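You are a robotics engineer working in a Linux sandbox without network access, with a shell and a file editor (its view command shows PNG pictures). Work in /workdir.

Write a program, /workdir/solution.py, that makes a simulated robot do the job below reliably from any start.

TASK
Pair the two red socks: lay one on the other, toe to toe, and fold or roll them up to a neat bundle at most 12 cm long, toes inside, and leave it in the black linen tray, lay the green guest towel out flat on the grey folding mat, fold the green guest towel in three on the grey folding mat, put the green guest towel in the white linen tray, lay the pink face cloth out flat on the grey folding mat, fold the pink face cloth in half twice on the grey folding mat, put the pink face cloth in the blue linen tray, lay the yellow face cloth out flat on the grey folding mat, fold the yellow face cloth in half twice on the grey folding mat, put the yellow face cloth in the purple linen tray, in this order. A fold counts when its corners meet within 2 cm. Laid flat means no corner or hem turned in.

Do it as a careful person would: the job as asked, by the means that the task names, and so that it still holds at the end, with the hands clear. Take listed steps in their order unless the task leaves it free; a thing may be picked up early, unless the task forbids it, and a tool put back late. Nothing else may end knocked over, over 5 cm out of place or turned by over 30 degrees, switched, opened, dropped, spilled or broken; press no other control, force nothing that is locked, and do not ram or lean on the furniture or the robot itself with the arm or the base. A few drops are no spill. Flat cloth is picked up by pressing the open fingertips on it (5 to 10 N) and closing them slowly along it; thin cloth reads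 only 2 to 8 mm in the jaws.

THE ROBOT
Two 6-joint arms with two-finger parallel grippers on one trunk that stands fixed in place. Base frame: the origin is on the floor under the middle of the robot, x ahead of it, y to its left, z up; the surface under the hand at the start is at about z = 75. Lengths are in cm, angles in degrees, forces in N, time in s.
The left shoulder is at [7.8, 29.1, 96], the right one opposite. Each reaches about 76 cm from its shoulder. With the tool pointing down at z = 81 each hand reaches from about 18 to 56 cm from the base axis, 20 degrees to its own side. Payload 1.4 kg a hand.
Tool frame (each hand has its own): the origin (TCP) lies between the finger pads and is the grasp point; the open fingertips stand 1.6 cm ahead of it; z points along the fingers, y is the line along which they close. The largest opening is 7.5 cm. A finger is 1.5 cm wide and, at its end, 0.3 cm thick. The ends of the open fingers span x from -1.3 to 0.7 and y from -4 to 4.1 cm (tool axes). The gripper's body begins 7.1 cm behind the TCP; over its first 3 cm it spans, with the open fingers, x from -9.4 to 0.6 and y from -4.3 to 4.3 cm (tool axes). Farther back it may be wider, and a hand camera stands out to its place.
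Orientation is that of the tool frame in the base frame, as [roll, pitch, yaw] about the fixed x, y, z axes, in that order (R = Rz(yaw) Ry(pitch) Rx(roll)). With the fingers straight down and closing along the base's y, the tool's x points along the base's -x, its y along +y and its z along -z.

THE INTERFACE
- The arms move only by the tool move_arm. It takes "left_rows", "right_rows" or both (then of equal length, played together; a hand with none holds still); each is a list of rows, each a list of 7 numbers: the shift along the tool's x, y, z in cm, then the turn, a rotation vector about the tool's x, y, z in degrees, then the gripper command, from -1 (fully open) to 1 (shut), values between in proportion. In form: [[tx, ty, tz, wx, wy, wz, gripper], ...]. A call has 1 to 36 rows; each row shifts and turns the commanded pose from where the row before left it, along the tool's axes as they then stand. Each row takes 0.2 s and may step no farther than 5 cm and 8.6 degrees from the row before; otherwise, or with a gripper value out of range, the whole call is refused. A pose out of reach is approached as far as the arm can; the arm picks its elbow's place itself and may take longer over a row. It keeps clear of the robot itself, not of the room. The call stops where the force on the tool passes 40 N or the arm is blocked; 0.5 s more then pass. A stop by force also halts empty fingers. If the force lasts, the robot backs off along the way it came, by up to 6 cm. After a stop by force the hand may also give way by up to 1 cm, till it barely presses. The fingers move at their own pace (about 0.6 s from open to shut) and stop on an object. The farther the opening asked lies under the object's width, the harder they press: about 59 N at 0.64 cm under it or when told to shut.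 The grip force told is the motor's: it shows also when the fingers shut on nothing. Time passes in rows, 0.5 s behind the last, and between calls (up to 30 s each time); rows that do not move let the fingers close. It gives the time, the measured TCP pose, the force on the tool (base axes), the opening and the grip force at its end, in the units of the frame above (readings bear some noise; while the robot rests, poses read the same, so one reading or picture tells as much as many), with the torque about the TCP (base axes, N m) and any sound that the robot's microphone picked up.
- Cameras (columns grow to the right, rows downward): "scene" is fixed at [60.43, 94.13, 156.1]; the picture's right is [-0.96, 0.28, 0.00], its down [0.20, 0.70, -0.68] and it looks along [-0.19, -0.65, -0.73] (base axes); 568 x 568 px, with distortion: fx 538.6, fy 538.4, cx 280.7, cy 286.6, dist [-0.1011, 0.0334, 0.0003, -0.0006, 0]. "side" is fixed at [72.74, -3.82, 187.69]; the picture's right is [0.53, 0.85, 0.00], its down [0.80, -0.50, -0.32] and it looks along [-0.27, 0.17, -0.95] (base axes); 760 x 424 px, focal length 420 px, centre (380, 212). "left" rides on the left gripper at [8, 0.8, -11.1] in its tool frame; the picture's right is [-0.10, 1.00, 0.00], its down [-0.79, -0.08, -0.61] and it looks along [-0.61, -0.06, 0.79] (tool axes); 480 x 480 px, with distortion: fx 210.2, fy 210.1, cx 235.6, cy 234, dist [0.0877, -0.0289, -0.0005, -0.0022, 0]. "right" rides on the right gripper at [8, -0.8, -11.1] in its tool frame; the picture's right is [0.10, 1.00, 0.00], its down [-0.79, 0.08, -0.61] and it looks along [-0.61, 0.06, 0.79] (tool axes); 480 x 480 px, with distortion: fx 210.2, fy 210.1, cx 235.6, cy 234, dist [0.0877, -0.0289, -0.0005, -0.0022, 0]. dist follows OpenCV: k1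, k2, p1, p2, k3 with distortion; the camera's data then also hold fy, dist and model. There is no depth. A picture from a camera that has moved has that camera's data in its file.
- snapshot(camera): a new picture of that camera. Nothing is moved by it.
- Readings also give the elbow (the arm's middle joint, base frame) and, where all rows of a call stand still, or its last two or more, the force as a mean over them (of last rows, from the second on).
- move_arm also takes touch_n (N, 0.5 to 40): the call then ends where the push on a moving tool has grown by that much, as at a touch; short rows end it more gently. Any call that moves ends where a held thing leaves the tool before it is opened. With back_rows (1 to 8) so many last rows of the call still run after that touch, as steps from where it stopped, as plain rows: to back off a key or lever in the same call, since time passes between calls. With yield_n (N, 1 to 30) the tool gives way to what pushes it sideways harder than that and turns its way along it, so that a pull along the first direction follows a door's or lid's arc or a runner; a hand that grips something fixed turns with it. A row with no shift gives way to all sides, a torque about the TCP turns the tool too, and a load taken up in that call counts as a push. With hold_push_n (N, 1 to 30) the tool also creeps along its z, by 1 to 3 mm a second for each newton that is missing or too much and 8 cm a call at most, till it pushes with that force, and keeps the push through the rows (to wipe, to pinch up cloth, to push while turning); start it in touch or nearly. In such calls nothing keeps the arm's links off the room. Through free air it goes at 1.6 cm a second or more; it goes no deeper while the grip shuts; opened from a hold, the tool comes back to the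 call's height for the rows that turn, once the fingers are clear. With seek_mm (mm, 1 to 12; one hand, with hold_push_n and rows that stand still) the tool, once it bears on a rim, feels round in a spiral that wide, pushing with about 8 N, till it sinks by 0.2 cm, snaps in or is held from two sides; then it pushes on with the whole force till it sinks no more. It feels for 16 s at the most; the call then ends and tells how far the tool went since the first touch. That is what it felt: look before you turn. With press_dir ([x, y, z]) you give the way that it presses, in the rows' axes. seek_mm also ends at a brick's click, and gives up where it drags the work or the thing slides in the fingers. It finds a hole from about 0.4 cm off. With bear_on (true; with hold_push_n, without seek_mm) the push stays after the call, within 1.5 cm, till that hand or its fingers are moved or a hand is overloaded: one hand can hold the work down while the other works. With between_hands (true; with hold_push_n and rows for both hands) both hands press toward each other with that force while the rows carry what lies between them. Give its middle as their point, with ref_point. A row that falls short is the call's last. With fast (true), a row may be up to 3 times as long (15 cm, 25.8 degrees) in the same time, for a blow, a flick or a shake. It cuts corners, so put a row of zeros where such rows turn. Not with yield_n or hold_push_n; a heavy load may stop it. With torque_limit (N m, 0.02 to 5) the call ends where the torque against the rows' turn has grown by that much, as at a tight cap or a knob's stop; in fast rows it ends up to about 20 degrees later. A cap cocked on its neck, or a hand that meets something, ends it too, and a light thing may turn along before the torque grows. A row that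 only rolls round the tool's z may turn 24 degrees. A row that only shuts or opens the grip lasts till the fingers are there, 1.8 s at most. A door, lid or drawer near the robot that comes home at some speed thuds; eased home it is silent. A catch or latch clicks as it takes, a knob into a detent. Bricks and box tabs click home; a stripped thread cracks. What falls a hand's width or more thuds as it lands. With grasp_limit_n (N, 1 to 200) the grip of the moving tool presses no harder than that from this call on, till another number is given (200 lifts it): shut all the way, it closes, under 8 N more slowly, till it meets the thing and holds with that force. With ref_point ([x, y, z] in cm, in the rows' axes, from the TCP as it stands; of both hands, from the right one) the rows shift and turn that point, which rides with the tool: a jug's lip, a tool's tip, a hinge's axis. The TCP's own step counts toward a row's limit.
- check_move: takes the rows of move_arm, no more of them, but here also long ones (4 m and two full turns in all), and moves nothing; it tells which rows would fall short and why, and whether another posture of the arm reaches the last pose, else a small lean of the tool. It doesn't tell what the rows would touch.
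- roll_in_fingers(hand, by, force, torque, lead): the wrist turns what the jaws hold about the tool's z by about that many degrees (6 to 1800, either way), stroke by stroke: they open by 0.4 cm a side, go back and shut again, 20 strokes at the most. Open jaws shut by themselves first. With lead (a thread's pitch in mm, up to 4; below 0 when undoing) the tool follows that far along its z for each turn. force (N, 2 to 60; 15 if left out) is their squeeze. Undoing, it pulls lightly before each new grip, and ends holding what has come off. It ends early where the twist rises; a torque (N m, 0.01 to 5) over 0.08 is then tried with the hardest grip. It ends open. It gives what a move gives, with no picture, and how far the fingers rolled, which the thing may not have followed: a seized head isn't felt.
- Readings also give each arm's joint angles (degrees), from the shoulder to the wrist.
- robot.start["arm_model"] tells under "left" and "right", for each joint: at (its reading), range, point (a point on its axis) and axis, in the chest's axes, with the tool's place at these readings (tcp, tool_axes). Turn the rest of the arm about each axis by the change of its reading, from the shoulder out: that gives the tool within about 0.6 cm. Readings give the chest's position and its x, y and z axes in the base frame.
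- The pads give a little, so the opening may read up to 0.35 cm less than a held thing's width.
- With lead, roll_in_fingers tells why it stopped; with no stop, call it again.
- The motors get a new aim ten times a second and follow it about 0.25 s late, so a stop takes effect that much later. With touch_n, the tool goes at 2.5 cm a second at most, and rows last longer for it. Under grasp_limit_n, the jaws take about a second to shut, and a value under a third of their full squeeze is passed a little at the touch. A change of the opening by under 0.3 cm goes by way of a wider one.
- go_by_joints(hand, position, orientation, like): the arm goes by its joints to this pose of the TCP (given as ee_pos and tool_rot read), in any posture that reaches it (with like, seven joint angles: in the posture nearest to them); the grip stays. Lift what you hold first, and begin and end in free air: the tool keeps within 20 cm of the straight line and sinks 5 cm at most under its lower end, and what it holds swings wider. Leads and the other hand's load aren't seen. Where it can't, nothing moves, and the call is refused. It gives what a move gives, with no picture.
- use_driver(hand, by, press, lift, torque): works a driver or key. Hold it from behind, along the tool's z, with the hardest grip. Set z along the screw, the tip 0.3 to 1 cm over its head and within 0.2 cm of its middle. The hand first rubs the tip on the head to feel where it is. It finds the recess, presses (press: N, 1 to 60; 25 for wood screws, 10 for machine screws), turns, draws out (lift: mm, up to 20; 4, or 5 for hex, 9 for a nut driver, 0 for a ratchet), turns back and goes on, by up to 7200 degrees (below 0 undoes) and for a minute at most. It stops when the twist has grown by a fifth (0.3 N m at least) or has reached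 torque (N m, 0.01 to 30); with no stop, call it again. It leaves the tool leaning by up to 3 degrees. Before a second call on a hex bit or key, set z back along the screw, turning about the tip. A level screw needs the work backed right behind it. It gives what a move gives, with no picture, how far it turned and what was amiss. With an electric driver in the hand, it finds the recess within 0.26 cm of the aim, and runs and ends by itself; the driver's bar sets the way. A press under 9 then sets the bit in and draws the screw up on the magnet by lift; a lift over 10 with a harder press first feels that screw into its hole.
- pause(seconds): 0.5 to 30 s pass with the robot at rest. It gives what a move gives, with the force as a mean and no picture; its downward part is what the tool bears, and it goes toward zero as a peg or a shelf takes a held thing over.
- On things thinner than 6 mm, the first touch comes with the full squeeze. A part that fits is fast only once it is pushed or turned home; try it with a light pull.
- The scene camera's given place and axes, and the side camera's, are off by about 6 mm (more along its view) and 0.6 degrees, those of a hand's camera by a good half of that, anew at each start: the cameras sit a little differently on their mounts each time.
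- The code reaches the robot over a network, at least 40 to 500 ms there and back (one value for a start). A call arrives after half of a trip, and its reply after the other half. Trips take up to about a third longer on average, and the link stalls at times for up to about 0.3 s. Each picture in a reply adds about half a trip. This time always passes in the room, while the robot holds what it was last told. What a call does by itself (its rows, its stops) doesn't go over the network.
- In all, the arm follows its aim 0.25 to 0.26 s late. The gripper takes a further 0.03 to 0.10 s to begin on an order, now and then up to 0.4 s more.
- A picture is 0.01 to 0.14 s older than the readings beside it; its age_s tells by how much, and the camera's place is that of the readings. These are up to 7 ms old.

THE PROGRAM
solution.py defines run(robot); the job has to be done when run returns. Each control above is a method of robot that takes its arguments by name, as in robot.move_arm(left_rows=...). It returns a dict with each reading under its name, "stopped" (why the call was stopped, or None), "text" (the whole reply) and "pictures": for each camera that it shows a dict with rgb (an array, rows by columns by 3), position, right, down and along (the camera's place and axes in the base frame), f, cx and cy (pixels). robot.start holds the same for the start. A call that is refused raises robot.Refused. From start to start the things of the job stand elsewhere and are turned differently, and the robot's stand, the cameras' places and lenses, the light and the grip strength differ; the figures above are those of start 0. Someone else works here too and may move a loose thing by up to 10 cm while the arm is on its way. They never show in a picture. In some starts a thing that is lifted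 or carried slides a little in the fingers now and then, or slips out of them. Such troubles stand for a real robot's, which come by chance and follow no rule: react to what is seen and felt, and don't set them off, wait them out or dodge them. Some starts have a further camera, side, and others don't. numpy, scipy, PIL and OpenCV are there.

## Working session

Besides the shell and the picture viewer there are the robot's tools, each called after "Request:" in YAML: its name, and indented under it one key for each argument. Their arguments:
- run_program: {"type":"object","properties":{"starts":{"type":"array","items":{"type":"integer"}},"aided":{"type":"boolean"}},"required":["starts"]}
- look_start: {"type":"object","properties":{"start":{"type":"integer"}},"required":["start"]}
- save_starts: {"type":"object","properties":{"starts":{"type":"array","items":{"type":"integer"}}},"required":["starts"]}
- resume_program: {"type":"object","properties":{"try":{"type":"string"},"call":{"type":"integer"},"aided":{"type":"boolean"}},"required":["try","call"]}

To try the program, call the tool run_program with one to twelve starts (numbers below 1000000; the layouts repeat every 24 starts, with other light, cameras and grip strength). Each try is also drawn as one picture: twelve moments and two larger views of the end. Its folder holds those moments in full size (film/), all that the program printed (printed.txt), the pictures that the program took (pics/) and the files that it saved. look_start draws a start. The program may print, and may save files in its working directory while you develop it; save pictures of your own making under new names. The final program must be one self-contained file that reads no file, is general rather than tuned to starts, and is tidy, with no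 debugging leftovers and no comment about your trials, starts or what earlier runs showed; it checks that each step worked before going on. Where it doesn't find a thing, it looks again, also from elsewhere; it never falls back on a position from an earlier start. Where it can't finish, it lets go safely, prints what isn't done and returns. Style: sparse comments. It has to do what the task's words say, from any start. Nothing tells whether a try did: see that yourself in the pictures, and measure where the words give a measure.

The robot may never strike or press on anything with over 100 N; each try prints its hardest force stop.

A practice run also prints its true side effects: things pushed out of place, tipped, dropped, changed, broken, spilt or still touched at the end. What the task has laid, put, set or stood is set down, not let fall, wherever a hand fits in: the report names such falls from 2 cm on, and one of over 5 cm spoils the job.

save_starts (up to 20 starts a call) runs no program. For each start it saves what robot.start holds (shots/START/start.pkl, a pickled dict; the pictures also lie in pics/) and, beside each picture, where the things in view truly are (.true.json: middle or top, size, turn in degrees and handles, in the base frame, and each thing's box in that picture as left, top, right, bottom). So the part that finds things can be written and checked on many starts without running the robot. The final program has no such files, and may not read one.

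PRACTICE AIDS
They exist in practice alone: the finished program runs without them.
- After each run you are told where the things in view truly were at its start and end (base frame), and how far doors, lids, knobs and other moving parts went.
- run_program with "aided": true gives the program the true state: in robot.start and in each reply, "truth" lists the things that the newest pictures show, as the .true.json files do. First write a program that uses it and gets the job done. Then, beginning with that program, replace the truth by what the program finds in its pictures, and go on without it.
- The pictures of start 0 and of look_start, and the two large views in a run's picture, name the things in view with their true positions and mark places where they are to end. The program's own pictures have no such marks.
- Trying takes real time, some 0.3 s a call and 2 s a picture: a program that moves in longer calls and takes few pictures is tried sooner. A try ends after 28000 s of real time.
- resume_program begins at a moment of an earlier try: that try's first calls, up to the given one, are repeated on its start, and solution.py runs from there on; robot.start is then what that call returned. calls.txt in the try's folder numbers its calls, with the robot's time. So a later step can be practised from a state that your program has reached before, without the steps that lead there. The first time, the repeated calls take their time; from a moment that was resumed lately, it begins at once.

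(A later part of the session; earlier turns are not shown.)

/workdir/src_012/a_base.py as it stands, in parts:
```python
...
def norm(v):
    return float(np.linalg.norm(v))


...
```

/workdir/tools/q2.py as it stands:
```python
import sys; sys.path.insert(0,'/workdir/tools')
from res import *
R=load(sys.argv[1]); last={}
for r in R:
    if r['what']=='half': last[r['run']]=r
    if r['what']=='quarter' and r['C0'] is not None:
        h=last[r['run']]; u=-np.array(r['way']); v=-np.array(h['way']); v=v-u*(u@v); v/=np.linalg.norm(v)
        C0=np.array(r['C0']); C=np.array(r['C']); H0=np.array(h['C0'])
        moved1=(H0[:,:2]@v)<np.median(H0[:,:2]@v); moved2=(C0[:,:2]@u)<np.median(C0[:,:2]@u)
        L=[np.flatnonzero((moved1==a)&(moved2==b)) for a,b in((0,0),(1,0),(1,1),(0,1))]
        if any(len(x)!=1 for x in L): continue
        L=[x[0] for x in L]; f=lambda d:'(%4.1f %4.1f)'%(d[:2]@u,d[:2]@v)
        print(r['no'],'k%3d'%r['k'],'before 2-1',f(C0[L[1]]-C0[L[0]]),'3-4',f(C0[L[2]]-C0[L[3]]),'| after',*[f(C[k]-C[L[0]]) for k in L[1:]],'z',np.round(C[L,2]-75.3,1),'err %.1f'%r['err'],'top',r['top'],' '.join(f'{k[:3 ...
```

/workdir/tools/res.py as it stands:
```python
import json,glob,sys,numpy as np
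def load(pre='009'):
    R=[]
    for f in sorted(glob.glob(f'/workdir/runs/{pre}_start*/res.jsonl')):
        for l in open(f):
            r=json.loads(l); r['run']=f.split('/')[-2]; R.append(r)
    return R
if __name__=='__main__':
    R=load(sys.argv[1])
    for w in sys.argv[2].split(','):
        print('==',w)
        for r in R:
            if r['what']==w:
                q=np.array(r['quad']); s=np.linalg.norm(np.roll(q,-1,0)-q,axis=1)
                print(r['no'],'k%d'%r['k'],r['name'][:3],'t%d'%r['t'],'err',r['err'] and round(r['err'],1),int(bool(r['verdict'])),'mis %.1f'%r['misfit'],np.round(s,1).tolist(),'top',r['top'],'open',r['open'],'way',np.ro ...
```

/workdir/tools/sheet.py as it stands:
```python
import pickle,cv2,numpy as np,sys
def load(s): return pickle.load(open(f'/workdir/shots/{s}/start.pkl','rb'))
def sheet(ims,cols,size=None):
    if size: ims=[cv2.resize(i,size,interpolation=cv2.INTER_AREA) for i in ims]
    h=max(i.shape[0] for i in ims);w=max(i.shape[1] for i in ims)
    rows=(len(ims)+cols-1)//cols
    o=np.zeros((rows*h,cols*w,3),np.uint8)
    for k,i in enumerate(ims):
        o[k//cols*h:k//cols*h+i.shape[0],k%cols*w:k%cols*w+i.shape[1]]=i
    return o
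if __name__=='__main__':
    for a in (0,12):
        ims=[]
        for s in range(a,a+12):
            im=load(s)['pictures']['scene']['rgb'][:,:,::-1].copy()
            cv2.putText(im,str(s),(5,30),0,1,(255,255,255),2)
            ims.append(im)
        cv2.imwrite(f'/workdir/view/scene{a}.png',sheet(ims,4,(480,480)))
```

```bash
cd /workdir; python3 tools/res.py 009 half | cut -c1-190; cat tools/vs.py; grep -A12 "PLAN half" runs/012_start43/say.txt | head -30 | cut -c1-250
```

```text
== half
50 k25 yel t155 err 1.7 1 mis 0.6 [12.0, 24.0, 11.9, 25.7] top 77.9 open 0.51 way [1.0, 0.0] r/l skew=30 bite=2.4 lip=1.0 dip=2.0 end=0.7 arc=0.8 tilt=0 away=0
50 k46 yel t304 err 2.1 1 mis 0.8 [12.0, 25.2, 11.5, 25.1] top 77.6 open 0.52 way [1.0, 0.0] r/l skew=10 bite=1.9 lip=1.6 dip=5.0 end=0.7 arc=0.8 tilt=25 away=0
50 k72 yel t500 err 1.5 1 mis 0.6 [12.2, 23.4, 11.8, 25.6] top 77.5 open 0.52 way [1.0, 0.0] r/l skew=30 bite=2.4 lip=1.0 dip=2.0 end=1.3 arc=0.8 tilt=0 away=2
52 k33 pin t180 err 0.8 1 mis 0.4 [24.4, 12.4, 24.8, 12.5] top 77.3 open 0.52 way [1.0, -0.1] r/l skew=10 bite=1.9 lip=1.0 dip=2.0 end=1.3 arc=0.55 tilt=0 away=0
52 k66 pin t415 err 1.0 1 mis 0.5 [12.1, 24.4, 12.6, 25.2] top 77.2 open 0.51 way [1.0, 0.0] r/l skew=30 bite=2.4 lip=1.6 dip=2.0 end=1.3 arc=0.55 tilt=0 away=2
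52 k88 yel t562 err 1.3 1 mis 0.9 [12.0, 24.6, 11.8, 24.9] top 77.4 open 0.52 way [1.0, 0.0] r/l skew=30 bite=2.4 lip=1.6 dip=2.0 end=1.3 arc=0.55 tilt=25 away=0
52 k117 yel t769 err 1.3 1 mis 0.8 [11.8, 23.9, 11.7, 25.7] top 77.6 open 0.51 way [1.0, -0.0] r/l skew=30 bite=1.9 lip=1.6 dip=2.0 end=0.7 arc=0.8 tilt=25 away=0
52 k138 yel t915 err 1.0 1 mis 0.4 [24.1, 11.5, 24.4, 12.0] top 77.5 open 0.51 way [1.0, -0.0] r/l skew=10 bite=1.9 lip=1.0 dip=5.0 end=1.3 arc=0.55 tilt=25 away=2
53 k26 yel t162 err 2.5 1 mis 0.7 [12.2, 24.6, 11.6, 24.9] top 77.1 open 0.52 way [1.0, -0.0] r/l skew=10 bite=1.9 lip=1.6 dip=2.0 end=0.7 arc=0.8 tilt=0 away=2
53 k43 yel t280 err 3.2 1 mis 0.6 [24.4, 13.1, 25.2, 12.3] top 77.8 open 0.55 way [1.0, -0.1] r/l skew=30 bite=2.4 lip=1.6 dip=2.0 end=0.7 arc=0.55 tilt=25 away=0
53 k108 pin t720 err 0.8 1 mis 0.7 [12.5, 24.4, 12.5, 25.2] top 77.1 open 0.52 way [1.0, 0.0] r/l skew=10 bite=2.4 lip=1.0 dip=2.0 end=1.3 arc=0.55 tilt=25 away=2
53 k126 pin t835 err 0.2 1 mis 0.6 [24.8, 12.4, 25.1, 12.3] top 77.0 open 0.53 way [1.0, -0.0] r/l skew=10 bite=1.9 lip=1.0 dip=2.0 end=1.3 arc=0.8 tilt=0 away=0
53 k144 pin t943 err 1.2 1 mis 0.9 [24.9, 12.5, 25.1, 12.2] top 77.8 open 0.53 way [1.0, -0.0] r/l skew=10 bite=2.4 lip=1.0 dip=2.0 end=1.3 arc=0.55 tilt=25 away=2
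53 k162 pin t1063 err 1.1 1 mis 0.6 [12.6, 24.5, 12.2, 25.0] top 77.2 open 0.51 way [1.0, 0.0] r/l skew=30 bite=1.9 lip=1.0 dip=2.0 end=0.7 arc=0.8 tilt=0 away=0
57 k112 pin t757 err 1.0 1 mis 0.8 [12.3, 24.9, 12.1, 24.8] top 77.9 open 0.5 way [1.0, 0.0] r/l skew=10 bite=2.4 lip=1.6 dip=5.0 end=0.7 arc=0.55 tilt=0 away=0
57 k136 pin t910 err 1.5 1 mis 0.6 [13.0, 24.2, 12.0, 25.2] top 77.6 open 0.52 way [1.0, 0.0] r/l skew=30 bite=1.9 lip=1.6 dip=5.0 end=0.7 arc=0.8 tilt=0 away=0
57 k156 pin t1036 err 1.5 1 mis 0.4 [24.5, 12.0, 25.3, 13.0] top 77.6 open 0.52 way [1.0, -0.0] r/l skew=30 bite=1.9 lip=1.0 dip=2.0 end=1.3 arc=0.55 tilt=25 away=2
58 k39 pin t254 err 3.0 0 mis 2.0 [24.5, 13.1, 23.4, 12.9] top 77.0 open 0.55 way [1.0, -0.0] r/l skew=10 bite=1.9 lip=1.0 dip=5.0 end=0.7 arc=0.8 tilt=25 away=0
58 k80 pin t555 err 2.6 1 mis 0.6 [13.0, 23.8, 12.4, 25.6] top 77.9 open 0.51 way [1.0, 0.0] r/l skew=30 bite=1.9 lip=1.0 dip=5.0 end=0.7 arc=0.8 tilt=0 away=0
59 k47 yel t320 err 2.0 0 mis 6.0 [23.2, 12.7, 22.5, 12.3] top 77.9 open 0.51 way [1.0, -0.0] r/l skew=10 bite=1.9 lip=1.6 dip=5.0 end=1.3 arc=0.55 tilt=25 away=0
59 k64 yel t436 err 2.2 0 mis 1.1 [24.2, 12.3, 26.9, 13.0] top 78.9 open 0.53 way [1.0, -0.0] r/l skew=10 bite=2.4 lip=1.0 dip=2.0 end=0.7 arc=0.8 tilt=0 away=2
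59 k80 yel t527 err 1.2 0 mis 8.5 [11.5, 23.7, 12.1, 24.2] top 77.4 open 0.5 way [1.0, -0.0] r/l skew=30 bite=2.4 lip=1.0 dip=2.0 end=1.3 arc=0.55 tilt=25 away=2
67 k26 pin t144 err 0.6 1 mis 1.0 [12.2, 24.6, 12.4, 25.2] top 77.1 open 0.5 way [1.0, 0.1] r/l skew=10 bite=1.9 lip=1.6 dip=5.0 end=0.7 arc=0.55 tilt=25 away=0
67 k52 pin t320 err 2.0 1 mis 0.7 [13.1, 23.7, 13.2, 25.4] top 77.3 open 0.51 way [1.0, 0.0] r/l skew=30 bite=2.4 lip=1.6 dip=2.0 end=0.7 arc=0.55 tilt=0 away=2
67 k77 yel t470 err 0.9 1 mis 0.7 [24.3, 11.7, 24.9, 12.3] top 77.4 open 0.51 way [1.0, -0.0] r/l skew=10 bite=1.9 lip=1.6 dip=2.0 end=1.3 arc=0.8 tilt=0 away=2
67 k101 yel t639 err 0.6 1 mis 0.4 [24.0, 11.6, 24.9, 12.0] top 77.4 open 0.51 way [1.0, -0.1] r/l skew=30 bite=1.9 lip=1.0 dip=5.0 end=1.3 arc=0.8 tilt=25 away=2
67 k125 yel t793 err 1.0 1 mis 0.8 [24.3, 11.7, 24.3, 11.7] top 78.2 open 0.5 way [1.0, -0.0] r/l skew=30 bite=2.4 lip=1.0 dip=5.0 end=0.7 arc=0.8 tilt=0 away=0
"""vs.py COLS SIZE globs...: sheet of kept views; TOP=half (cm) draws them from above around the outline"""
import pickle,glob,sys,cv2,numpy as np,os
sys.path.insert(0,'/workdir/tools')
from sheet import sheet
G={}
exec(''.join(open(f'/workdir/src/{n}.py').read()+'\n' for n in 'a_base b_view c_world d_rig e_see'.split()),G)
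def lv(f): return pickle.load(open(f,'rb'))
def mkview(d):
    v=G['View'](d['name'],dict(rgb=d['rgb'],position=d['pos'],right=d['R'][:,0],down=d['R'][:,1],along=d['R'][:,2],f=d['K'][0,0],fy=d['K'][1,1],cx=d['K'][0,2],cy=d['K'][1,2],dist=d['dist']))
    v.free=np.unpackbits(d['free'])[:v.free.size].reshape(v.free.shape).astype(np.float32)
    c=d.get('cast')
    if c is not None and len(c)==3: v.ch-=c
    else: v.balance(np.r_[c if c is not None else (0,0),4.4],G['raised'](np.mgrid[18:66:1.5,-45:45:1.5].reshape(2,-1).T,75.3))
    return v
def top(views,centre,half,size,z=75.7):
    g=np.indices((size,size)).transpose(1,2,0)*(2*half/(size-1)); grid=G['raised'](centre+half-g,z)
    out=np.zeros((size,size,3),np.uint8); best=np.zeros((size,size))
    for v in views:
        uv=v.project(grid); w=(G['sample'](np.ones_like(v.free),uv)>0.99)*(0.01+(G['sample'](v.free,uv)>0.99))*(v.K[0,0]*(v.pos[2]-z)/((grid-v.pos)**2).sum(-1))
        im=cv2.remap(v.rgb,uv.astype(np.float32),None,cv2.INTER_CUBIC); m=w>best; out[m]=im[m][:,::-1]; best=np.maximum(best,w)
    return out,lambda p:tuple(np.round((centre+half-np.array(p)[:2])[::-1]*(size-1)/(2*half)).astype(int).tolist())
def pic(f,size=None,half=None):
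    d=lv(f)
    if half and d['pts']:
        P=np.concatenate(d['pts']); c=(P.max(0)+P.min(0))/2
        im,px=top([mkview(v) for v in d['views']],c,half,size)
        if os.environ.get('GAM'): im=(255*(im/255.)**0.6).astype(np.uint8)
        col=os.path.basename(f)[4:-4]
        if 'grey folding mat' in d['T'] and not os.environ.get('PLAIN'):
            off=d['mat'][:2]-np.array(d['T']['grey folding mat']['top'][:2])
            for n,t in d['T'].items():
                if n.startswith(col) and 'own_corners' in t:
                    for k,p in enumerate(t['own_corners']): cv2.circle(im,px(np.array(p[:2])+off),3,[(255,0,0),(0,0,0),(255,255,255),(255,0,255)][k],1)
    else:
        im=d['views'][0]['rgb'][:,:,::-1].copy()
        if d['views'][0]['name']!='scene': im=im[::-1,::-1].copy()
        if size: im=cv2.resize(im,(size,size),interpolation=cv2.INTER_AREA)
    cv2.putText(im,f.split('/')[-3].split('_start')[-1]+' '+os.path.basename(f)[:-4]+' #%d'%d['n'],(4,14),0,0.45,(0,255,255),1)
    return im
if __name__=='__main__':
    fs=[f for p in sys.argv[3:] for f in sorted(glob.glob('/workdir/runs/'+p+('' if p.endswith('.pkl') else '.pkl')))]
    cv2.imwrite('/workdir/view/a.png',sheet([pic(f,int(sys.argv[2]),float(os.environ.get('TOP',0))) for f in fs],int(sys.argv[1]))); print(len(fs))
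[#74 196/914] PLAN half 1.11 ['right','left'] [1.0,0.0] {'past': 1.0,'tuck': 0.0}
[#76 202/922] close right [-0.3,-0.1] 0.0 yaw/lean 90.33 21.36
[#77 202/923] close left [0.0,0.0] 0.0 yaw/lean -78.17 4.0
[#78 207/931] down [49.1,0.4,75.8] [0.2,1.5,2.9] [48.3,21.1,75.5] [-2.0,0.2,1.4]
[#79 210/942] shut [47.9,0.5,75.8] [0.6,-0.5,5.8] 0.53 8.7 [47.4,20.9,75.5] [-0.2,0.2,4.6] 0.61 5.4
[#80 214/953] over [0.1,0.1,0.2] [-1.3,0.4,0.1] 0.52 [0.1,-0.2,-0.0] [-0.2,-0.6,1.6] 0.51
[#83 222/969] NOTE half True [14.1,24.6,14.0,25.4] misfit 0.39 off 1.89 err 4.9 0.58 77.3 [[20.6,20.4,75.7],[23.1,-3.6,76.0],[26.8,-3.2,75.6],[25.4,21.4,75.6]]
[#83 222/969] PLAN iron 0 [] [1.0,0.0] {}
[#85 226/974] close right [0.1,0.0] 0.0 yaw/lean 4.21 0.0
[#86 228/977] down [35.6,4.1,76.1] [-0.2,0.2,1.6]
[#87 230/982] stroked [35.4,4.2,75.5] [0.8,-0.3,14.4]
[#90 237/995] close left [0.3,-0.1] 0.0 yaw/lean 4.21 0.0
[#91 239/998] down [34.6,16.6,76.1] [0.9,-0.3,1.6]
--
[#189 485/1682] PLAN half 1.82 ['left','right'] [-1.0,-0.0] {'past': 1.0,'tuck': 0.0}
[#191 491/1690] close left [0.0,0.1] 0.0 yaw/lean -90.63 8.06
[#192 491/1692] close right [-0.3,0.8] 0.009999999776482582 yaw/lean 92.37 21.36
[#193 496/1702] down [25.8,19.9,75.7] [-0.5,0.2,1.1] [25.8,0.5,75.9] [0.0,-3.2,7.5]
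[#194 500/1718] shut [26.4,19.8,75.6] [1.5,0.2,4.9] 0.51 10.9 [26.3,0.7,76.0] [0.6,-0.6,5.5] 0.92 5.9
[#195 504/1731] over [-0.4,-0.2,0.3] [-1.4,0.3,0.8] 0.5 [-0.4,0.0,0.1] [-3.2,-2.2,0.5] 0.47
[#198 511/1746] NOTE half False [13.7,25.2,14.7,24.9] misfit 0.7 off 2.4 err 5.63 0.59 78.2 [[48.7,-1.8,75.6],[47.7,22.9,75.6],[52.6,23.1,76.2],[54.1,-0.2,78.2]]
[#198 511/1746] UPSET the pink face cloth lies askew
[#199 515/1749] JOB pink face cloth
[#203 521/1758]    cand [(0.71,9.6),(0.91,1.8),(0.82,0.7),(0.76,9.2)]
[#203 521/1759] hold left [40.9,20.3] 141.97 -16.97 right [41.3,-0.5] 233.7 11.3
[#205 526/1764] close left [0.0,0.1] 0.0 yaw/lean 51.97 4.0
[#206 526/1766] close right [-0.3,0.1] 0.0 yaw/lean -36.3 4.0
--
[#241 620/2023] PLAN half 0.86 ['right','left'] [1.0,-0.1] {'past': 0.5,'tuck': 1.2}
[#243 626/2029] close right [-0.5,0.0] 0.009999999776482582 yaw/lean 73.54 8.06
```

```bash
cd /workdir; export OMP_NUM_THREADS=1; TOP=17 GAM=1 python3 tools/vs.py 4 330 '012_start43/v/024_*' '012_start43/v/053_*' '012_start43/v/097_*' '012_start62/v/027_*' '012_start74/v/021_*' '012_start74/v/075_*' '012_start76/v/021_*' '012_start77/v/025_*' '009_start52/v/033_*' '009_start53/v/126_*' '009_start67/v/026_*' '009_start57/v/112_*'
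```

```text
12
```

View /workdir/view/a.png

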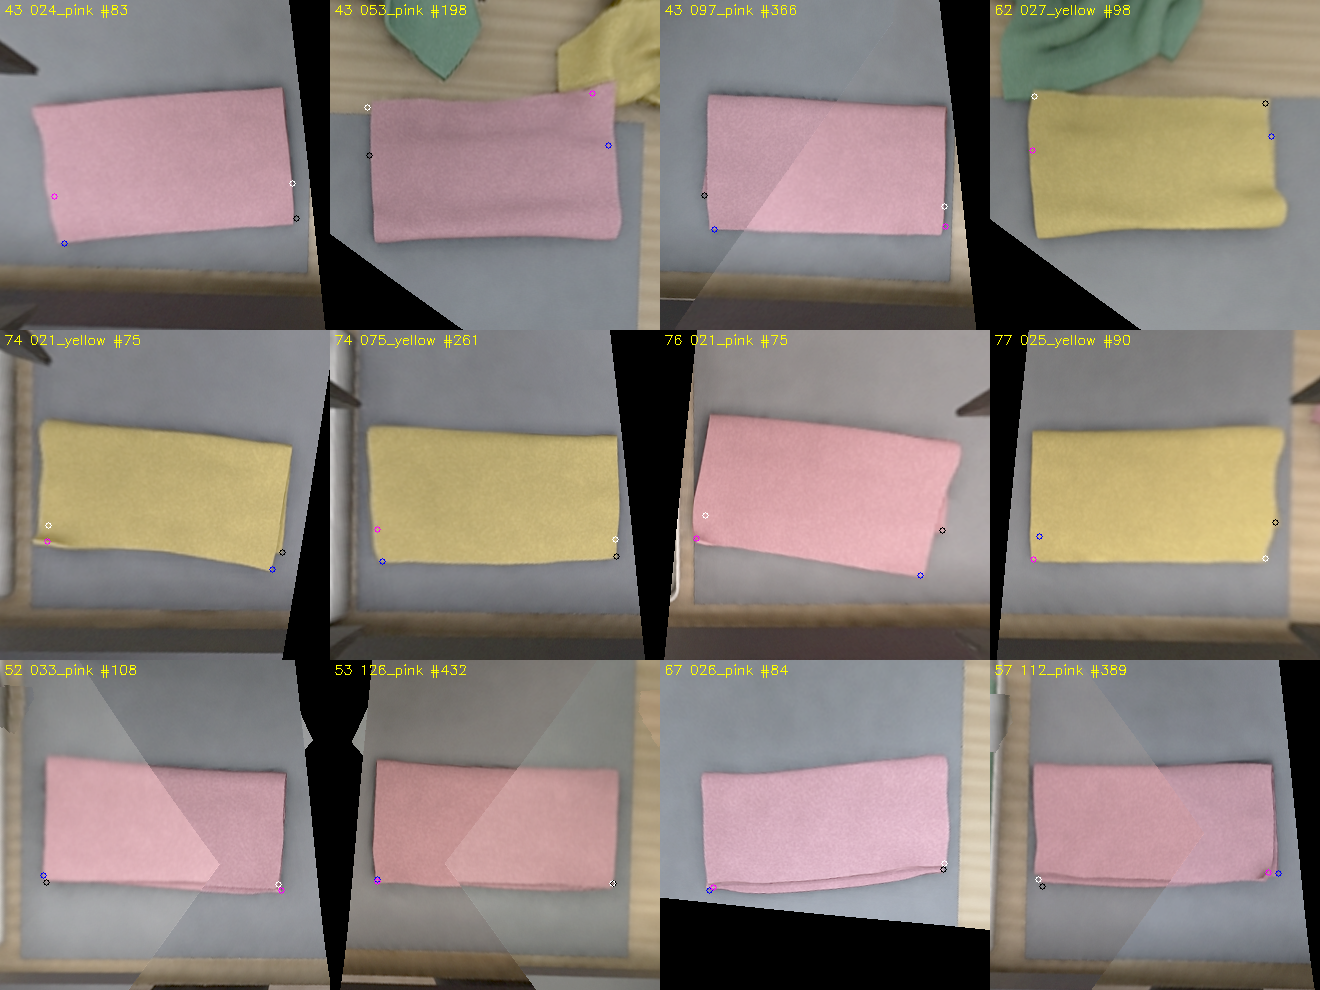

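```bash
cd /workdir; cat > tools/q1.py <<'EOF'
import sys; sys.path.insert(0,'/workdir/tools')
from res import *
for pre in sys.argv[2:]:
  R=load(pre); P={}
  for r in R:
    if r['what']=='pinch': P[r['run'],r['hand']]=r
    if r['what']==sys.argv[1] and r['C0'] is not None and len(r['grips'])==2:
        u=-np.array(r['way']); C0=np.array(r['C0']); C=np.array(r['C']); o=np.argsort(C0[:,:2]@u); out=[]
        for h,(pt,ends,_) in r['grips'].items():
            pt=np.array(pt); ends=np.array(ends); m=o[:2][np.linalg.norm(C0[o[:2],:2]-pt,axis=1).argmin()]; f=o[2:][np.linalg.norm(C0[o[2:],:2]-ends,axis=1).argmin()]; p=P[r['run'],h]
            out.append('%s bite%4.1f tip%4.1f gap%.2f aim%4.1f top%4.1f/z%.1f low%4.1f'%(h[0],(pt-C0[m,:2])@u,(np.array(p['tip'][:2])-C0[m,:2])@u,p['gap'],(ends-C0[f,:2])@u,(C[m,:2]-ends)@u,C[m,2]-75.3,(C[f,:2]-C0[f,:2])@u))
        print(r['no'],'k%3d'%r['k'],' | '.join(out),' '.join(f'{k[:2]}{x}' for k,x in r['V'].items() if k in('arc','away','anchor1','push','end','tilt')))
EOF
python3 tools/q1.py half 012; python3 tools/q1.py half 009 | head -14
```

```text
43 k 24 r bite 1.7 tip 1.7 gap0.53 aim-0.8 top 3.1/z0.7 low-1.4 | l bite 1.5 tip 1.4 gap0.61 aim-1.1 top 4.7/z0.4 low-1.2 ar0.55 aw1.5 an0.8 pu4.0
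43 k 53 l bite 2.0 tip 1.4 gap0.51 aim-0.4 top 3.8/z0.9 low-1.4 | r bite 1.1 tip 0.2 gap0.92 aim-1.0 top 4.7/z2.9 low-1.7 ar0.8 aw1.5 an0.0 pu4.0
43 k 66 r bite 2.0 tip 1.7 gap1.22 aim-1.1 top 2.8/z2.4 low 0.4 | l bite 1.4 tip 1.1 gap0.45 aim-1.5 top 3.0/z0.9 low-1.6 ar0.55 aw1.5 an0.0 pu7.0
43 k 97 r bite 2.2 tip 2.0 gap0.48 aim-1.2 top 1.8/z0.3 low-1.4 | l bite 1.2 tip 0.9 gap0.47 aim-1.8 top 3.9/z0.7 low-1.4 ar0.55 aw0 an0.0 pu7.0
43 k125 r bite 2.2 tip 1.6 gap0.49 aim-1.1 top 2.7/z0.5 low-1.9 | l bite 1.5 tip 1.0 gap0.62 aim-2.1 top 2.3/z2.3 low-1.4 ar0.55 aw0 an0.0 pu4.0
62 k 27 l bite 1.9 tip 1.6 gap0.55 aim-1.2 top 4.3/z0.9 low-2.5 | r bite 2.3 tip 2.0 gap0.89 aim-1.3 top 3.5/z0.6 low-1.2 ar0.55 aw1.5 an0.8 pu7.0
62 k 37 l bite 2.4 tip 2.1 gap0.50 aim-0.7 top 3.0/z1.0 low-1.0 | r bite 2.1 tip 2.0 gap0.65 aim-0.6 top 3.5/z0.4 low-1.1 ar0.55 aw1.5 an0.8 pu4.0
62 k 56 l bite 1.7 tip 1.7 gap0.53 aim-1.2 top 3.1/z0.3 low-1.1 | r bite 2.0 tip 1.8 gap0.34 aim-1.0 top 3.5/z0.3 low-0.9 ar0.55 aw0 an0.8 pu7.0
62 k 99 l bite 2.1 tip 1.7 gap0.47 aim-0.6 top 2.6/z0.7 low-0.9 | r bite 2.3 tip 2.1 gap0.51 aim-0.8 top 4.0/z0.5 low-0.8 ar0.55 aw0 an0.8 pu7.0
62 k119 r bite 2.0 tip 1.0 gap0.47 aim-1.4 top 2.4/z0.9 low-1.5 | l bite 0.7 tip-0.1 gap0.35 aim-1.8 top 3.0/z0.3 low-2.3 ar0.55 aw1.5 an0.0 pu7.0
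62 k142 r bite 1.8 tip 1.3 gap0.34 aim-0.8 top 2.5/z0.3 low-1.3 | l bite 1.9 tip 1.5 gap0.54 aim-1.3 top 2.4/z1.9 low-1.4 ar0.55 aw0 an0.8 pu4.0
74 k 21 r bite 1.8 tip 1.5 gap1.43 aim-0.9 top 2.9/z1.2 low 0.1 | l bite 1.5 tip 0.8 gap0.55 aim-1.3 top 1.9/z2.2 low-1.1 ar0.8 aw1.5 an0.0 pu7.0
74 k 75 r bite 1.4 tip 0.8 gap0.36 aim-0.8 top 2.0/z0.3 low-0.5 | l bite 1.6 tip 0.7 gap0.36 aim-2.0 top 3.4/z0.3 low-1.9 ar0.8 aw0 an0.0 pu4.0
74 k107 r bite 2.0 tip 1.6 gap0.52 aim-1.2 top 2.8/z0.6 low-1.2 | l bite 1.4 tip 0.6 gap0.56 aim-1.4 top 2.6/z2.3 low-0.7 ar0.55 aw0 an0.0 pu4.0
74 k139 r bite 1.9 tip 1.6 gap0.60 aim-0.9 top 2.6/z0.5 low-1.8 | l bite 1.8 tip 1.2 gap0.47 aim-0.5 top 2.9/z1.4 low-0.0 ar0.55 aw1.5 an0.0 pu7.0
74 k159 r bite 1.9 tip 2.1 gap1.25 aim-0.8 top 1.7/z0.5 low-0.2 | l bite 1.0 tip 1.3 gap1.24 aim-1.0 top 3.5/z0.9 low-0.4 ar0.55 aw0 an0.8 pu7.0
76 k 21 r bite 1.6 tip 1.6 gap0.60 aim-0.6 top 4.4/z0.4 low-0.9 | l bite 1.5 tip 0.7 gap0.50 aim-1.1 top 1.7/z1.9 low-1.8 ar0.55 aw1.5 an0.8 pu4.0
76 k 56 r bite 1.3 tip 1.5 gap0.55 aim-0.5 top 3.1/z0.7 low-0.5 | l bite 1.4 tip 1.2 gap0.31 aim-1.1 top 2.9/z0.3 low-1.7 ar0.55 aw0 an0.8 pu4.0
76 k 78 l bite 1.7 tip 1.4 gap0.81 aim-1.3 top 3.5/z2.1 low-1.2 | r bite 2.1 tip 1.7 gap0.80 aim-1.0 top 4.2/z0.7 low-1.6 ar0.8 aw1.5 an0.8 pu7.0
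76 k118 r bite 1.4 tip 1.1 gap0.53 aim-0.8 top 3.4/z0.5 low-1.4 | l bite 1.5 tip 0.9 gap0.82 aim-1.0 top 2.4/z0.9 low-1.4 ar0.55 aw0 an0.0 pu4.0
76 k138 r bite 0.9 tip 0.9 gap0.41 aim-1.8 top-2.1/z3.6 low-0.3 | l bite 1.7 tip 0.5 gap0.33 aim-1.3 top-3.4/z3.5 low-2.4 ar0.8 aw1.5 an0.0 pu7.0
76 k155 r bite 1.5 tip 1.0 gap1.04 aim-1.6 top 3.1/z0.5 low-2.2 | l bite 1.8 tip 1.2 gap0.60 aim-1.4 top 2.7/z1.6 low-1.4 ar0.55 aw1.5 an0.0 pu7.0
77 k 25 r bite 2.5 tip 1.2 gap0.60 aim-0.7 top 3.1/z0.3 low-1.3 | l bite 1.9 tip 1.0 gap0.67 aim-1.6 top 3.1/z1.3 low-0.9 ar0.55 aw0 an0.0 pu4.0
77 k 60 r bite 2.3 tip 2.2 gap0.40 aim-0.9 top 2.7/z0.3 low-1.6 | l bite 1.8 tip 1.8 gap0.38 aim-1.1 top 2.9/z0.3 low-0.4 ar0.55 aw1.5 an0.8 pu4.0
77 k101 r bite 2.3 tip 1.6 gap0.32 aim-0.7 top 2.6/z0.4 low-1.0 | l bite 1.5 tip 1.4 gap0.44 aim-0.9 top 4.6/z0.7 low-0.5 ar0.8 aw1.5 an0.8 pu4.0
77 k147 r bite 2.1 tip 2.0 gap0.38 aim-0.0 top 3.0/z0.4 low 0.0 | l bite 1.6 tip 1.7 gap0.56 aim 0.0 top 2.8/z2.2 low 0.8 ar0.55 aw1.5 an0.8 pu7.0
50 k 25 r bite 2.3 tip 1.7 gap0.25 aim-2.4 top 1.6/z1.3 low-0.5 | l bite 2.3 tip 1.0 gap0.32 aim-2.0 top 0.4/z2.6 low-0.1 en0.7 ar0.8 ti0 aw0
50 k 46 r bite 2.0 tip 0.6 gap0.77 aim-2.0 top 0.2/z2.3 low-1.0 | l bite 1.5 tip 0.0 gap0.26 aim-2.7 top 0.5/z2.0 low-0.1 en0.7 ar0.8 ti25 aw0
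50 k 72 r bite 2.4 tip 1.6 gap0.26 aim-2.2 top 2.1/z2.2 low-0.2 | l bite 2.2 tip 0.9 gap0.37 aim-2.3 top 1.2/z2.2 low 0.1 en1.3 ar0.8 ti0 aw2
52 k 33 r bite 1.9 tip 0.8 gap0.23 aim-1.8 top 1.0/z1.6 low-0.0 | l bite 1.4 tip 0.8 gap0.26 aim-1.8 top 2.2/z1.0 low-0.3 en1.3 ar0.55 ti0 aw0
52 k 66 r bite 1.9 tip 1.0 gap0.35 aim-2.4 top 1.1/z1.4 low-0.6 | l bite 2.0 tip 1.3 gap0.30 aim-2.7 top 2.0/z1.1 low-0.3 en1.3 ar0.55 ti0 aw2
52 k 88 r bite 2.4 tip 1.0 gap0.39 aim-2.5 top 0.7/z2.1 low-0.5 | l bite 2.3 tip 1.2 gap0.31 aim-2.6 top 1.9/z1.0 low 0.0 en1.3 ar0.55 ti25 aw0
52 k117 r bite 2.1 tip 1.0 gap0.27 aim-1.4 top-0.3/z2.0 low-0.6 | l bite 1.6 tip 0.9 gap0.24 aim-1.6 top 0.8/z1.7 low 0.1 en0.7 ar0.8 ti25 aw0
52 k138 r bite 1.8 tip 1.0 gap0.56 aim-2.3 top 1.3/z2.1 low-0.0 | l bite 1.6 tip 1.0 gap0.23 aim-1.5 top 0.7/z1.8 low-0.4 en1.3 ar0.55 ti25 aw2
53 k 26 r bite 2.2 tip 1.5 gap0.23 aim-1.7 top-0.6/z1.4 low-1.1 | l bite 1.7 tip 0.7 gap0.43 aim-1.8 top 3.6/z1.2 low-0.5 en0.7 ar0.8 ti0 aw2
53 k 43 r bite 2.6 tip 1.8 gap0.42 aim-2.3 top-1.0/z2.5 low-0.1 | l bite 2.0 tip 1.2 gap0.35 aim-2.4 top 0.8/z0.9 low-0.3 en0.7 ar0.55 ti25 aw0
53 k108 r bite 2.5 tip 1.6 gap0.62 aim-2.0 top 1.0/z1.1 low-0.6 | l bite 1.7 tip 0.6 gap0.27 aim-1.9 top 1.3/z0.9 low 0.1 en1.3 ar0.55 ti25 aw2
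53 k126 r bite 2.0 tip 0.9 gap0.70 aim-0.9 top 0.6/z1.7 low-0.3 | l bite 1.4 tip 0.3 gap0.71 aim-2.2 top 2.0/z1.1 low-0.5 en1.3 ar0.8 ti0 aw0
53 k144 r bite 2.6 tip 1.3 gap0.23 aim-2.2 top 0.6/z1.6 low-1.0 | l bite 2.0 tip 1.0 gap0.82 aim-2.0 top 1.2/z2.5 low-0.4 en1.3 ar0.55 ti25 aw2
53 k162 r bite 2.1 tip 1.4 gap0.24 aim-1.5 top 0.1/z1.9 low-0.3 | l bite 1.3 tip 0.8 gap0.35 aim-2.1 top 0.7/z1.6 low-0.3 en0.7 ar0.8 ti0 aw0
```

```bash
cd /workdir; python3 tools/q2.py 012 | sed 's/ anc=/ a=/;s/err//; s/=//g' | cut -c1-210; cat > tools/q3.py <<'EOF'
import sys; sys.path.insert(0,'/workdir/tools')
from res import *
R=load(sys.argv[1])
for r in R:
    if r['what'].startswith(('nudge','iron')):
        u=np.array(r['way']); L=np.linalg.norm(u); u=u/L; v=np.array([-u[1],u[0]]); C0=np.array(r['C0']); C=np.array(r['C']); d=C-C0
        if 'corner' in r: k=np.linalg.norm(C0[:,:2]-r['corner'],axis=1)+0.01*-C0[:,2]; o=np.argsort(k)
        else: o=np.argsort(-C0[:,2])
        print(r['no'],r['what'],'ask %.1f'%(1.2*L),*['(%4.1f %4.1f z%.1f>%.1f)'%(d[i,:2]@u,d[i,:2]@v,C0[i,2]-75.3,C[i,2]-75.3) for i in o],'err',round(r['err'],1),r['top'],list(r['V'].values()))
EOF
python3 tools/q3.py 012 | sort -k2,2
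```

```text
43 k 29 before 2-1 (-0.6  4.4) 3-4 (-0.2  3.4) | after (-0.9  4.4) (-25.3  3.3) (-24.8 -0.1) z [0.3 0.3 0.5 0.3]  25.5 top 77.0 pla0.2 pas0.3 bit0.75 lip0.6 dip14.0 end1.9 arc0.9 awa0 a0.6 pus4.0 squ8.0
43 k 68 before 2-1 (-1.1  2.9) 3-4 ( 0.9  1.4) | after (-0.9  3.0) ( 1.9  2.1) (-0.1  1.8) z [0.3 0.3 0.3 3.1]  3.1 top 78.7 pla0.0 pas0.3 bit0.4 lip0.6 dip14.0 end1.9 arc0.9 awa1.5 a1.0 pus7.0 squ14.0
43 k102 before 2-1 (-1.1  3.5) 3-4 (-0.2  2.0) | after (-1.4  3.4) ( 2.5  2.3) (-0.9  0.9) z [0.3 0.3 0.7 2.3]  4.0 top 79.7 pla0.0 pas1.0 bit0.75 lip0.6 dip5.0 end1.9 arc0.6 awa0 a0.6 pus4.0 squ14.0
43 k127 before 2-1 ( 0.0  1.7) 3-4 ( 0.7  3.6) | after (-0.3  1.7) (-24.2  1.0) (-24.4 -2.6) z [0.3 2.3 0.4 0.3]  24.4 top 77.7 pla0.2 pas0.3 bit0.75 lip0.6 dip9.0 end1.9 arc0.9 awa1.5 a1.0 pus7.0 squ8.0
62 k 39 before 2-1 (-0.6  3.1) 3-4 ( 0.1  4.1) | after (-0.6  3.1) ( 0.2  4.0) (-0.9  0.3) z [0.3 0.9 1.2 2.5]  4.0 top 79.6 pla0.0 pas1.0 bit0.75 lip1.1 dip9.0 end1.9 arc0.6 awa1.5 a1.0 pus7.0 squ14.0
62 k 58 before 2-1 (-0.2  2.9) 3-4 ( 0.4  3.4) | after (-0.1  2.9) ( 1.4  2.7) (-0.8 -0.5) z [0.3 0.3 1.  2.3]  3.9 top 80.0 pla0.2 pas0.3 bit0.4 lip0.6 dip9.0 end2.6 arc0.9 awa1.5 a1.3 pus4.0 squ14.0
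62 k101 before 2-1 ( 0.4  3.0) 3-4 ( 0.8  4.2) | after ( 0.5  3.0) ( 1.2  4.1) ( 1.4 -0.4) z [0.3 0.6 1.2 3.1]  4.5 top 79.1 pla0.2 pas1.0 bit0.75 lip1.1 dip14.0 end1.9 arc0.9 awa1.5 a0.6 pus4.0 squ14.0
62 k121 before 2-1 (-1.2  3.5) 3-4 (-0.6  2.5) | after (-1.1  3.5) ( 2.0  0.2) (-7.6  4.2) z [0.3 0.3 0.3 2.3]  10.4 top 79.7 pla0.0 pas0.3 bit0.75 lip0.6 dip9.0 end1.9 arc0.9 awa1.5 a1.3 pus4.0 squ14.0
62 k147 before 2-1 (-0.7  2.6) 3-4 ( 0.1  3.0) | after (-0.5  2.8) ( 3.3  1.8) ( 0.2 -0.5) z [0.3 1.2 0.6 3.2]  4.0 top 78.8 pla0.2 pas1.0 bit0.4 lip0.6 dip14.0 end1.9 arc0.9 awa0 a1.3 pus7.0 squ8.0
74 k 26 before 2-1 (-0.0  1.3) 3-4 ( 0.7  1.7) | after ( 0.0  1.8) ( 0.9  1.0) (-0.9 -0.1) z [0.3 1.5 1.8 2.5]  2.1 top 79.4 pla0.0 pas1.0 bit0.75 lip0.6 dip9.0 end1.9 arc0.9 awa1.5 a1.0 pus7.0 squ14.0
74 k 79 before 2-1 (-0.8  2.4) 3-4 (-0.1  2.0) | after (-1.1  3.6) ( 1.5  0.9) (-1.1 -1.1) z [0.3 0.3 2.1 2.6]  4.7 top 80.7 pla0.2 pas1.0 bit0.75 lip1.1 dip9.0 end2.6 arc0.9 awa0 a0.0 pus7.0 squ8.0
74 k114 before 2-1 (-0.5  2.0) 3-4 ( 0.0  2.6) | after (-0.8  1.9) (-24.6  2.1) (-24.4 -0.4) z [0.3 2.3 0.3 0.3]  24.7 top 77.6 pla0.0 pas0.3 bit0.75 lip0.6 dip9.0 end1.9 arc0.9 awa0 a0.0 pus7.0 squ8.0
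74 k141 before 2-1 (-0.3  2.4) 3-4 ( 0.3  3.4) | after (-0.2  2.5) ( 1.7  1.9) (-0.1 -1.6) z [0.3 0.4 0.9 2.4]  4.1 top 81.4 pla0.2 pas1.0 bit0.75 lip1.1 dip9.0 end2.6 arc0.9 awa1.5 a1.0 pus4.0 squ14.0
74 k161 before 2-1 (-1.1  3.0) 3-4 (-0.1  1.1) | after (-1.8  3.5) ( 1.0  1.1) (-13.9  4.3) z [0.3 0.9 2.6 0.3]  15.3 top 79.7 pla0.2 pas1.0 bit0.4 lip1.1 dip5.0 end1.9 arc0.6 awa1.5 a0.6 pus4.0 squ14.0
76 k 60 before 2-1 (-0.4  3.4) 3-4 (-2.7  1.3) | after (-1.1  3.6) ( 4.8  1.5) (-15.1  3.7) z [0.3 0.3 0.7 0.3]  20.0 top 79.4 pla0.2 pas1.0 bit0.4 lip0.6 dip5.0 end1.9 arc0.9 awa0 a1.0 pus7.0 squ8.0
76 k 82 before 2-1 (-1.0  4.3) 3-4 (-0.3  3.6) | after (-1.2  4.5) ( 1.8  4.0) (-15.1  4.4) z [0.3 0.9 1.2 0.3]  16.8 top 79.0 pla0.0 pas0.3 bit0.4 lip0.6 dip5.0 end2.6 arc0.9 awa0 a0.0 pus7.0 squ14.0
76 k120 before 2-1 ( 0.1  2.8) 3-4 ( 0.9  4.0) | after ( 0.1  2.9) ( 0.7  2.6) (-0.5 -0.7) z [0.3 0.3 1.  2.7]  3.7 top 79.6 pla0.0 pas1.0 bit0.75 lip1.1 dip14.0 end2.6 arc0.6 awa0 a0.6 pus7.0 squ14.0
76 k157 before 2-1 (-0.8  2.6) 3-4 ( 0.3  3.7) | after (-0.6  2.9) ( 2.4  3.2) ( 1.3 -0.3) z [0.3 0.3 0.3 3. ]  4.0 top 79.6 pla0.2 pas0.3 bit0.4 lip0.6 dip5.0 end1.9 arc0.9 awa1.5 a0.0 pus7.0 squ14.0
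77 k 29 before 2-1 ( 0.1  2.5) 3-4 (-0.1  1.6) | after (-0.0  2.5) ( 3.6  2.4) ( 1.5  1.0) z [0.3 0.6 0.3 2.1]  4.3 top 78.5 pla0.2 pas0.3 bit0.75 lip0.6 dip9.0 end1.9 arc0.9 awa0 a1.3 pus7.0 squ14.0
77 k 64 before 2-1 ( 0.4  1.4) 3-4 ( 0.7  3.1) | after ( 0.3  1.4) ( 2.4  2.1) ( 1.9 -0.7) z [0.3 0.6 1.  2.4]  3.2 top 79.2 pla0.2 pas1.0 bit0.75 lip1.1 dip5.0 end1.9 arc0.9 awa1.5 a1.3 pus7.0 squ8.0
77 k105 before 2-1 ( 0.8  2.0) 3-4 ( 0.9  3.5) | after ( 0.9  1.8) ( 0.1  2.4) (-1.1 -1.0) z [0.3 0.3 1.3 2.2]  3.6 top 79.4 pla0.0 pas0.3 bit0.4 lip1.1 dip14.0 end1.9 arc0.6 awa0 a0.0 pus7.0 squ14.0
77 k151 before 2-1 (-0.2  2.0) 3-4 (-0.3  2.2) | after (-0.1  2.4) ( 3.0  2.5) ( 1.7  0.5) z [0.3 0.8 0.7 1.9]  3.8 top 78.6 pla0.0 pas0.3 bit0.4 lip0.6 dip5.0 end2.6 arc0.6 awa0 a1.0 pus7.0 squ8.0
43 iron_half ask 1.2 ( 0.3 -0.0 z0.7>0.6) ( 0.6  0.2 z0.4>0.3) (-0.0 -0.0 z0.3>0.3) ( 0.2  0.1 z0.3>0.3) err 4.5 77.1 [20.0]
43 iron_half ask 1.2 (-0.0  0.1 z0.7>0.6) ( 0.0  0.0 z0.3>0.3) ( 0.0  0.0 z0.3>0.3) ( 0.0  0.0 z0.3>0.3) err 3.6 77.1 [20.0]
62 iron_half ask 1.2 ( 0.0  0.0 z1.9>1.9) ( 0.0  0.0 z0.3>0.3) ( 0.0  0.0 z0.3>0.3) ( 0.0  0.0 z0.3>0.3) err 3.0 77.2 [8.0]
74 iron_half ask 1.2 ( 0.0  0.0 z2.3>2.3) ( 0.1 -0.0 z0.6>0.6) ( 0.1 -0.0 z0.4>0.4) ( 0.0  0.0 z0.3>0.3) err 2.8 77.6 [8.0]
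74 iron_half ask 1.2 ( 0.6  0.2 z2.2>2.3) ( 0.2 -0.1 z1.2>1.2) (-0.0  0.0 z0.3>0.3) ( 0.2  0.1 z0.3>0.4) err 1.8 77.6 [8.0]
62 iron_quarter ask 1.2 ( 0.1 -0.1 z3.2>3.2) ( 0.0  0.0 z1.2>1.1) ( 0.1  0.1 z0.6>0.5) ( 0.0  0.0 z0.3>0.3) err 3.9 79.2 [20.0]
62 iron_quarter ask 1.2 ( 0.6  0.4 z3.1>3.2) ( 0.2  0.1 z1.2>1.1) (-0.0  0.0 z0.6>0.6) (-0.0  0.0 z0.3>0.3) err 4.3 79.1 [8.0]
77 iron_quarter ask 1.2 ( 0.1 -0.2 z1.9>1.9) ( 0.0  0.0 z0.8>0.8) ( 0.0  0.0 z0.7>0.7) ( 0.0  0.0 z0.3>0.3) err 3.8 78.6 [8.0]
77 iron_quarter ask 1.2 (-0.1 -0.0 z2.2>2.2) ( 0.0  0.0 z1.3>1.3) ( 0.0  0.0 z0.3>0.3) ( 0.0  0.0 z0.3>0.3) err 3.5 79.4 [8.0]
74 nudge_half ask 0.0 ( nan  nan z0.3>0.9) ( nan  nan z0.3>0.3) ( nan  nan z0.3>0.3) ( nan  nan z0.3>0.3) err 2.5 77.9 [3.2, 1.0]
74 nudge_half ask 3.0 ( 2.0 -2.1 z0.6>0.3) ( 1.7 -1.5 z0.4>0.3) (-1.0 -3.0 z2.3>2.3) (-1.1 -2.5 z0.3>0.3) err 2.6 77.6 [1.8, 2.5]
76 nudge_half ask 3.0 ( 1.6  0.9 z0.7>0.3) ( 0.3 -0.0 z0.3>0.3) (-0.8  1.4 z2.1>2.1) (-0.1  0.2 z0.3>0.3) err 4.4 77.4 [1.8, 6.0]
76 nudge_half ask 3.0 ( 2.5 -1.9 z0.7>0.5) ( 0.2  0.9 z0.3>0.3) (-0.7 -3.5 z0.3>0.3) (-0.8 -3.0 z0.3>0.3) err 3.4 77.9 [3.2, 6.0]
76 nudge_half ask 3.0 ( 2.6  0.9 z3.6>4.3) ( 1.8  0.4 z0.3>0.3) (-0.1  1.1 z0.3>0.3) ( 0.0  1.8 z3.5>3.5) err 3.1 79.6 [3.2, 2.5]
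77 nudge_half ask 0.0 ( nan  nan z0.3>1.0) ( nan  nan z0.3>1.1) ( nan  nan z0.3>0.3) ( nan  nan z0.3>0.3) err 3.2 77.4 [3.2, 2.5]
77 nudge_half ask 3.0 ( 3.1  1.1 z0.6>0.4) ( 1.6  2.0 z0.4>0.3) (-0.4 -0.3 z0.3>0.3) (-0.3 -0.5 z2.2>2.2) err 2.2 77.5 [1.8, 1.0]
77 nudge_half ask 3.0 ( 3.4  2.2 z0.7>0.7) ( 0.8  0.8 z0.5>0.3) (-1.0  4.0 z0.4>0.4) (-0.9  2.3 z0.3>0.6) err 3.6 77.3 [3.2, 6.0]
77 nudge_half ask 3.0 ( 4.6  1.4 z1.0>0.5) ( 2.4  1.6 z0.3>0.9) (-0.8  0.5 z0.3>0.3) (-0.8  0.5 z1.3>1.2) err 2.5 77.3 [1.8, 2.5]
43 nudge_quarter ask 2.0 ( 1.6  1.2 z2.3>1.9) ( 0.8  0.4 z0.3>0.3) ( 1.0  0.2 z0.3>0.3) ( 1.1  0.3 z0.7>0.8) err 4.0 79.1 [3.2, 1.0]
62 nudge_quarter ask 2.5 ( 2.9 -1.2 z3.2>3.7) ( 1.0  0.1 z0.3>0.3) ( 1.0  0.2 z1.1>1.2) ( 1.7  2.5 z0.5>0.5) err 3.5 79.7 [3.2, 1.0]
62 nudge_quarter ask 2.7 ( 2.3 -0.5 z2.5>2.0) ( 0.1  0.0 z0.3>0.3) ( 0.3  0.1 z0.9>0.9) ( 0.5  0.4 z1.2>1.2) err 4.3 79.0 [3.2, 1.0]
62 nudge_quarter ask 3.0 ( 2.7  0.4 z2.3>2.7) ( 1.6  0.1 z0.3>0.3) ( 0.2  0.2 z0.3>0.2) ( 1.8  0.1 z1.0>1.8) err 3.2 79.4 [1.8, 2.5]
74 nudge_quarter ask 1.9 ( 1.8  1.6 z2.5>3.9) ( 0.8 -0.1 z0.3>0.3) ( 1.2  3.0 z1.8>2.1) ( 1.1 -0.3 z1.5>1.3) err 3.7 79.2 [1.8, 6.0]
74 nudge_quarter ask 2.7 ( 1.6 -0.3 z2.1>1.9) ( 1.1 -0.4 z0.3>0.3) ( 2.1 -1.2 z2.6>2.5) ( 0.9 -0.2 z0.3>0.3) err 3.4 79.5 [1.8, 6.0]
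77 nudge_quarter ask 1.2 ( 2.6 -0.5 z2.1>1.7) ( 0.4 -0.5 z0.3>0.3) ( 0.8 -0.7 z0.6>0.3) ( 1.4 -0.1 z0.3>0.3) err 4.1 78.1 [3.2, 1.0]
77 nudge_quarter ask 1.4 ( 1.4 -0.5 z1.9>1.3) ( 0.2 -0.5 z0.3>0.3) ( 0.9 -0.1 z0.7>0.7) ( 0.2 -0.3 z0.8>0.3) err 3.6 78.4 [1.8, 2.5]
77 nudge_quarter ask 2.6 ( 4.6 -0.2 z2.4>1.8) ( 1.3 -0.2 z0.3>0.3) ( 1.2 -0.2 z0.6>0.5) ( 2.1 -0.4 z1.0>0.4) err 3.7 78.7 [1.8, 2.5]
77 nudge_quarter ask 3.0 ( 2.3  3.4 z2.2>3.0) ( 1.8 -0.1 z0.3>0.8) ( 1.5  4.3 z0.3>0.6) ( 1.9  3.9 z1.3>1.4) err 5.6 79.4 [3.2, 1.0]
84 nudge_third ask 1.2 ( 0.2 -0.3 z0.3>0.3) ( 0.2 -0.3 z2.5>2.4) ( 0.4 -0.7 z1.0>1.0) ( 0.4 -0.7 z3.0>3.2) err 2.6 79.0 [3.2, 6.0]
84 nudge_third ask 3.0 ( 7.3 -0.3 z2.9>0.2) ( 1.5  0.2 z3.0>2.9) ( 1.0  0.3 z2.0>1.9) (10.3 -0.5 z2.9>0.3) err 5.3 78.5 [1.8, 1.0]/workdir/tools/q3.py:6: RuntimeWarning: invalid value encountered in divide
  u=np.array(r['way']); L=np.linalg.norm(u); u=u/L; v=np.array([-u[1],u[0]]); C0=np.array(r['C0']); C=np.array(r['C']); d=C-C0
```

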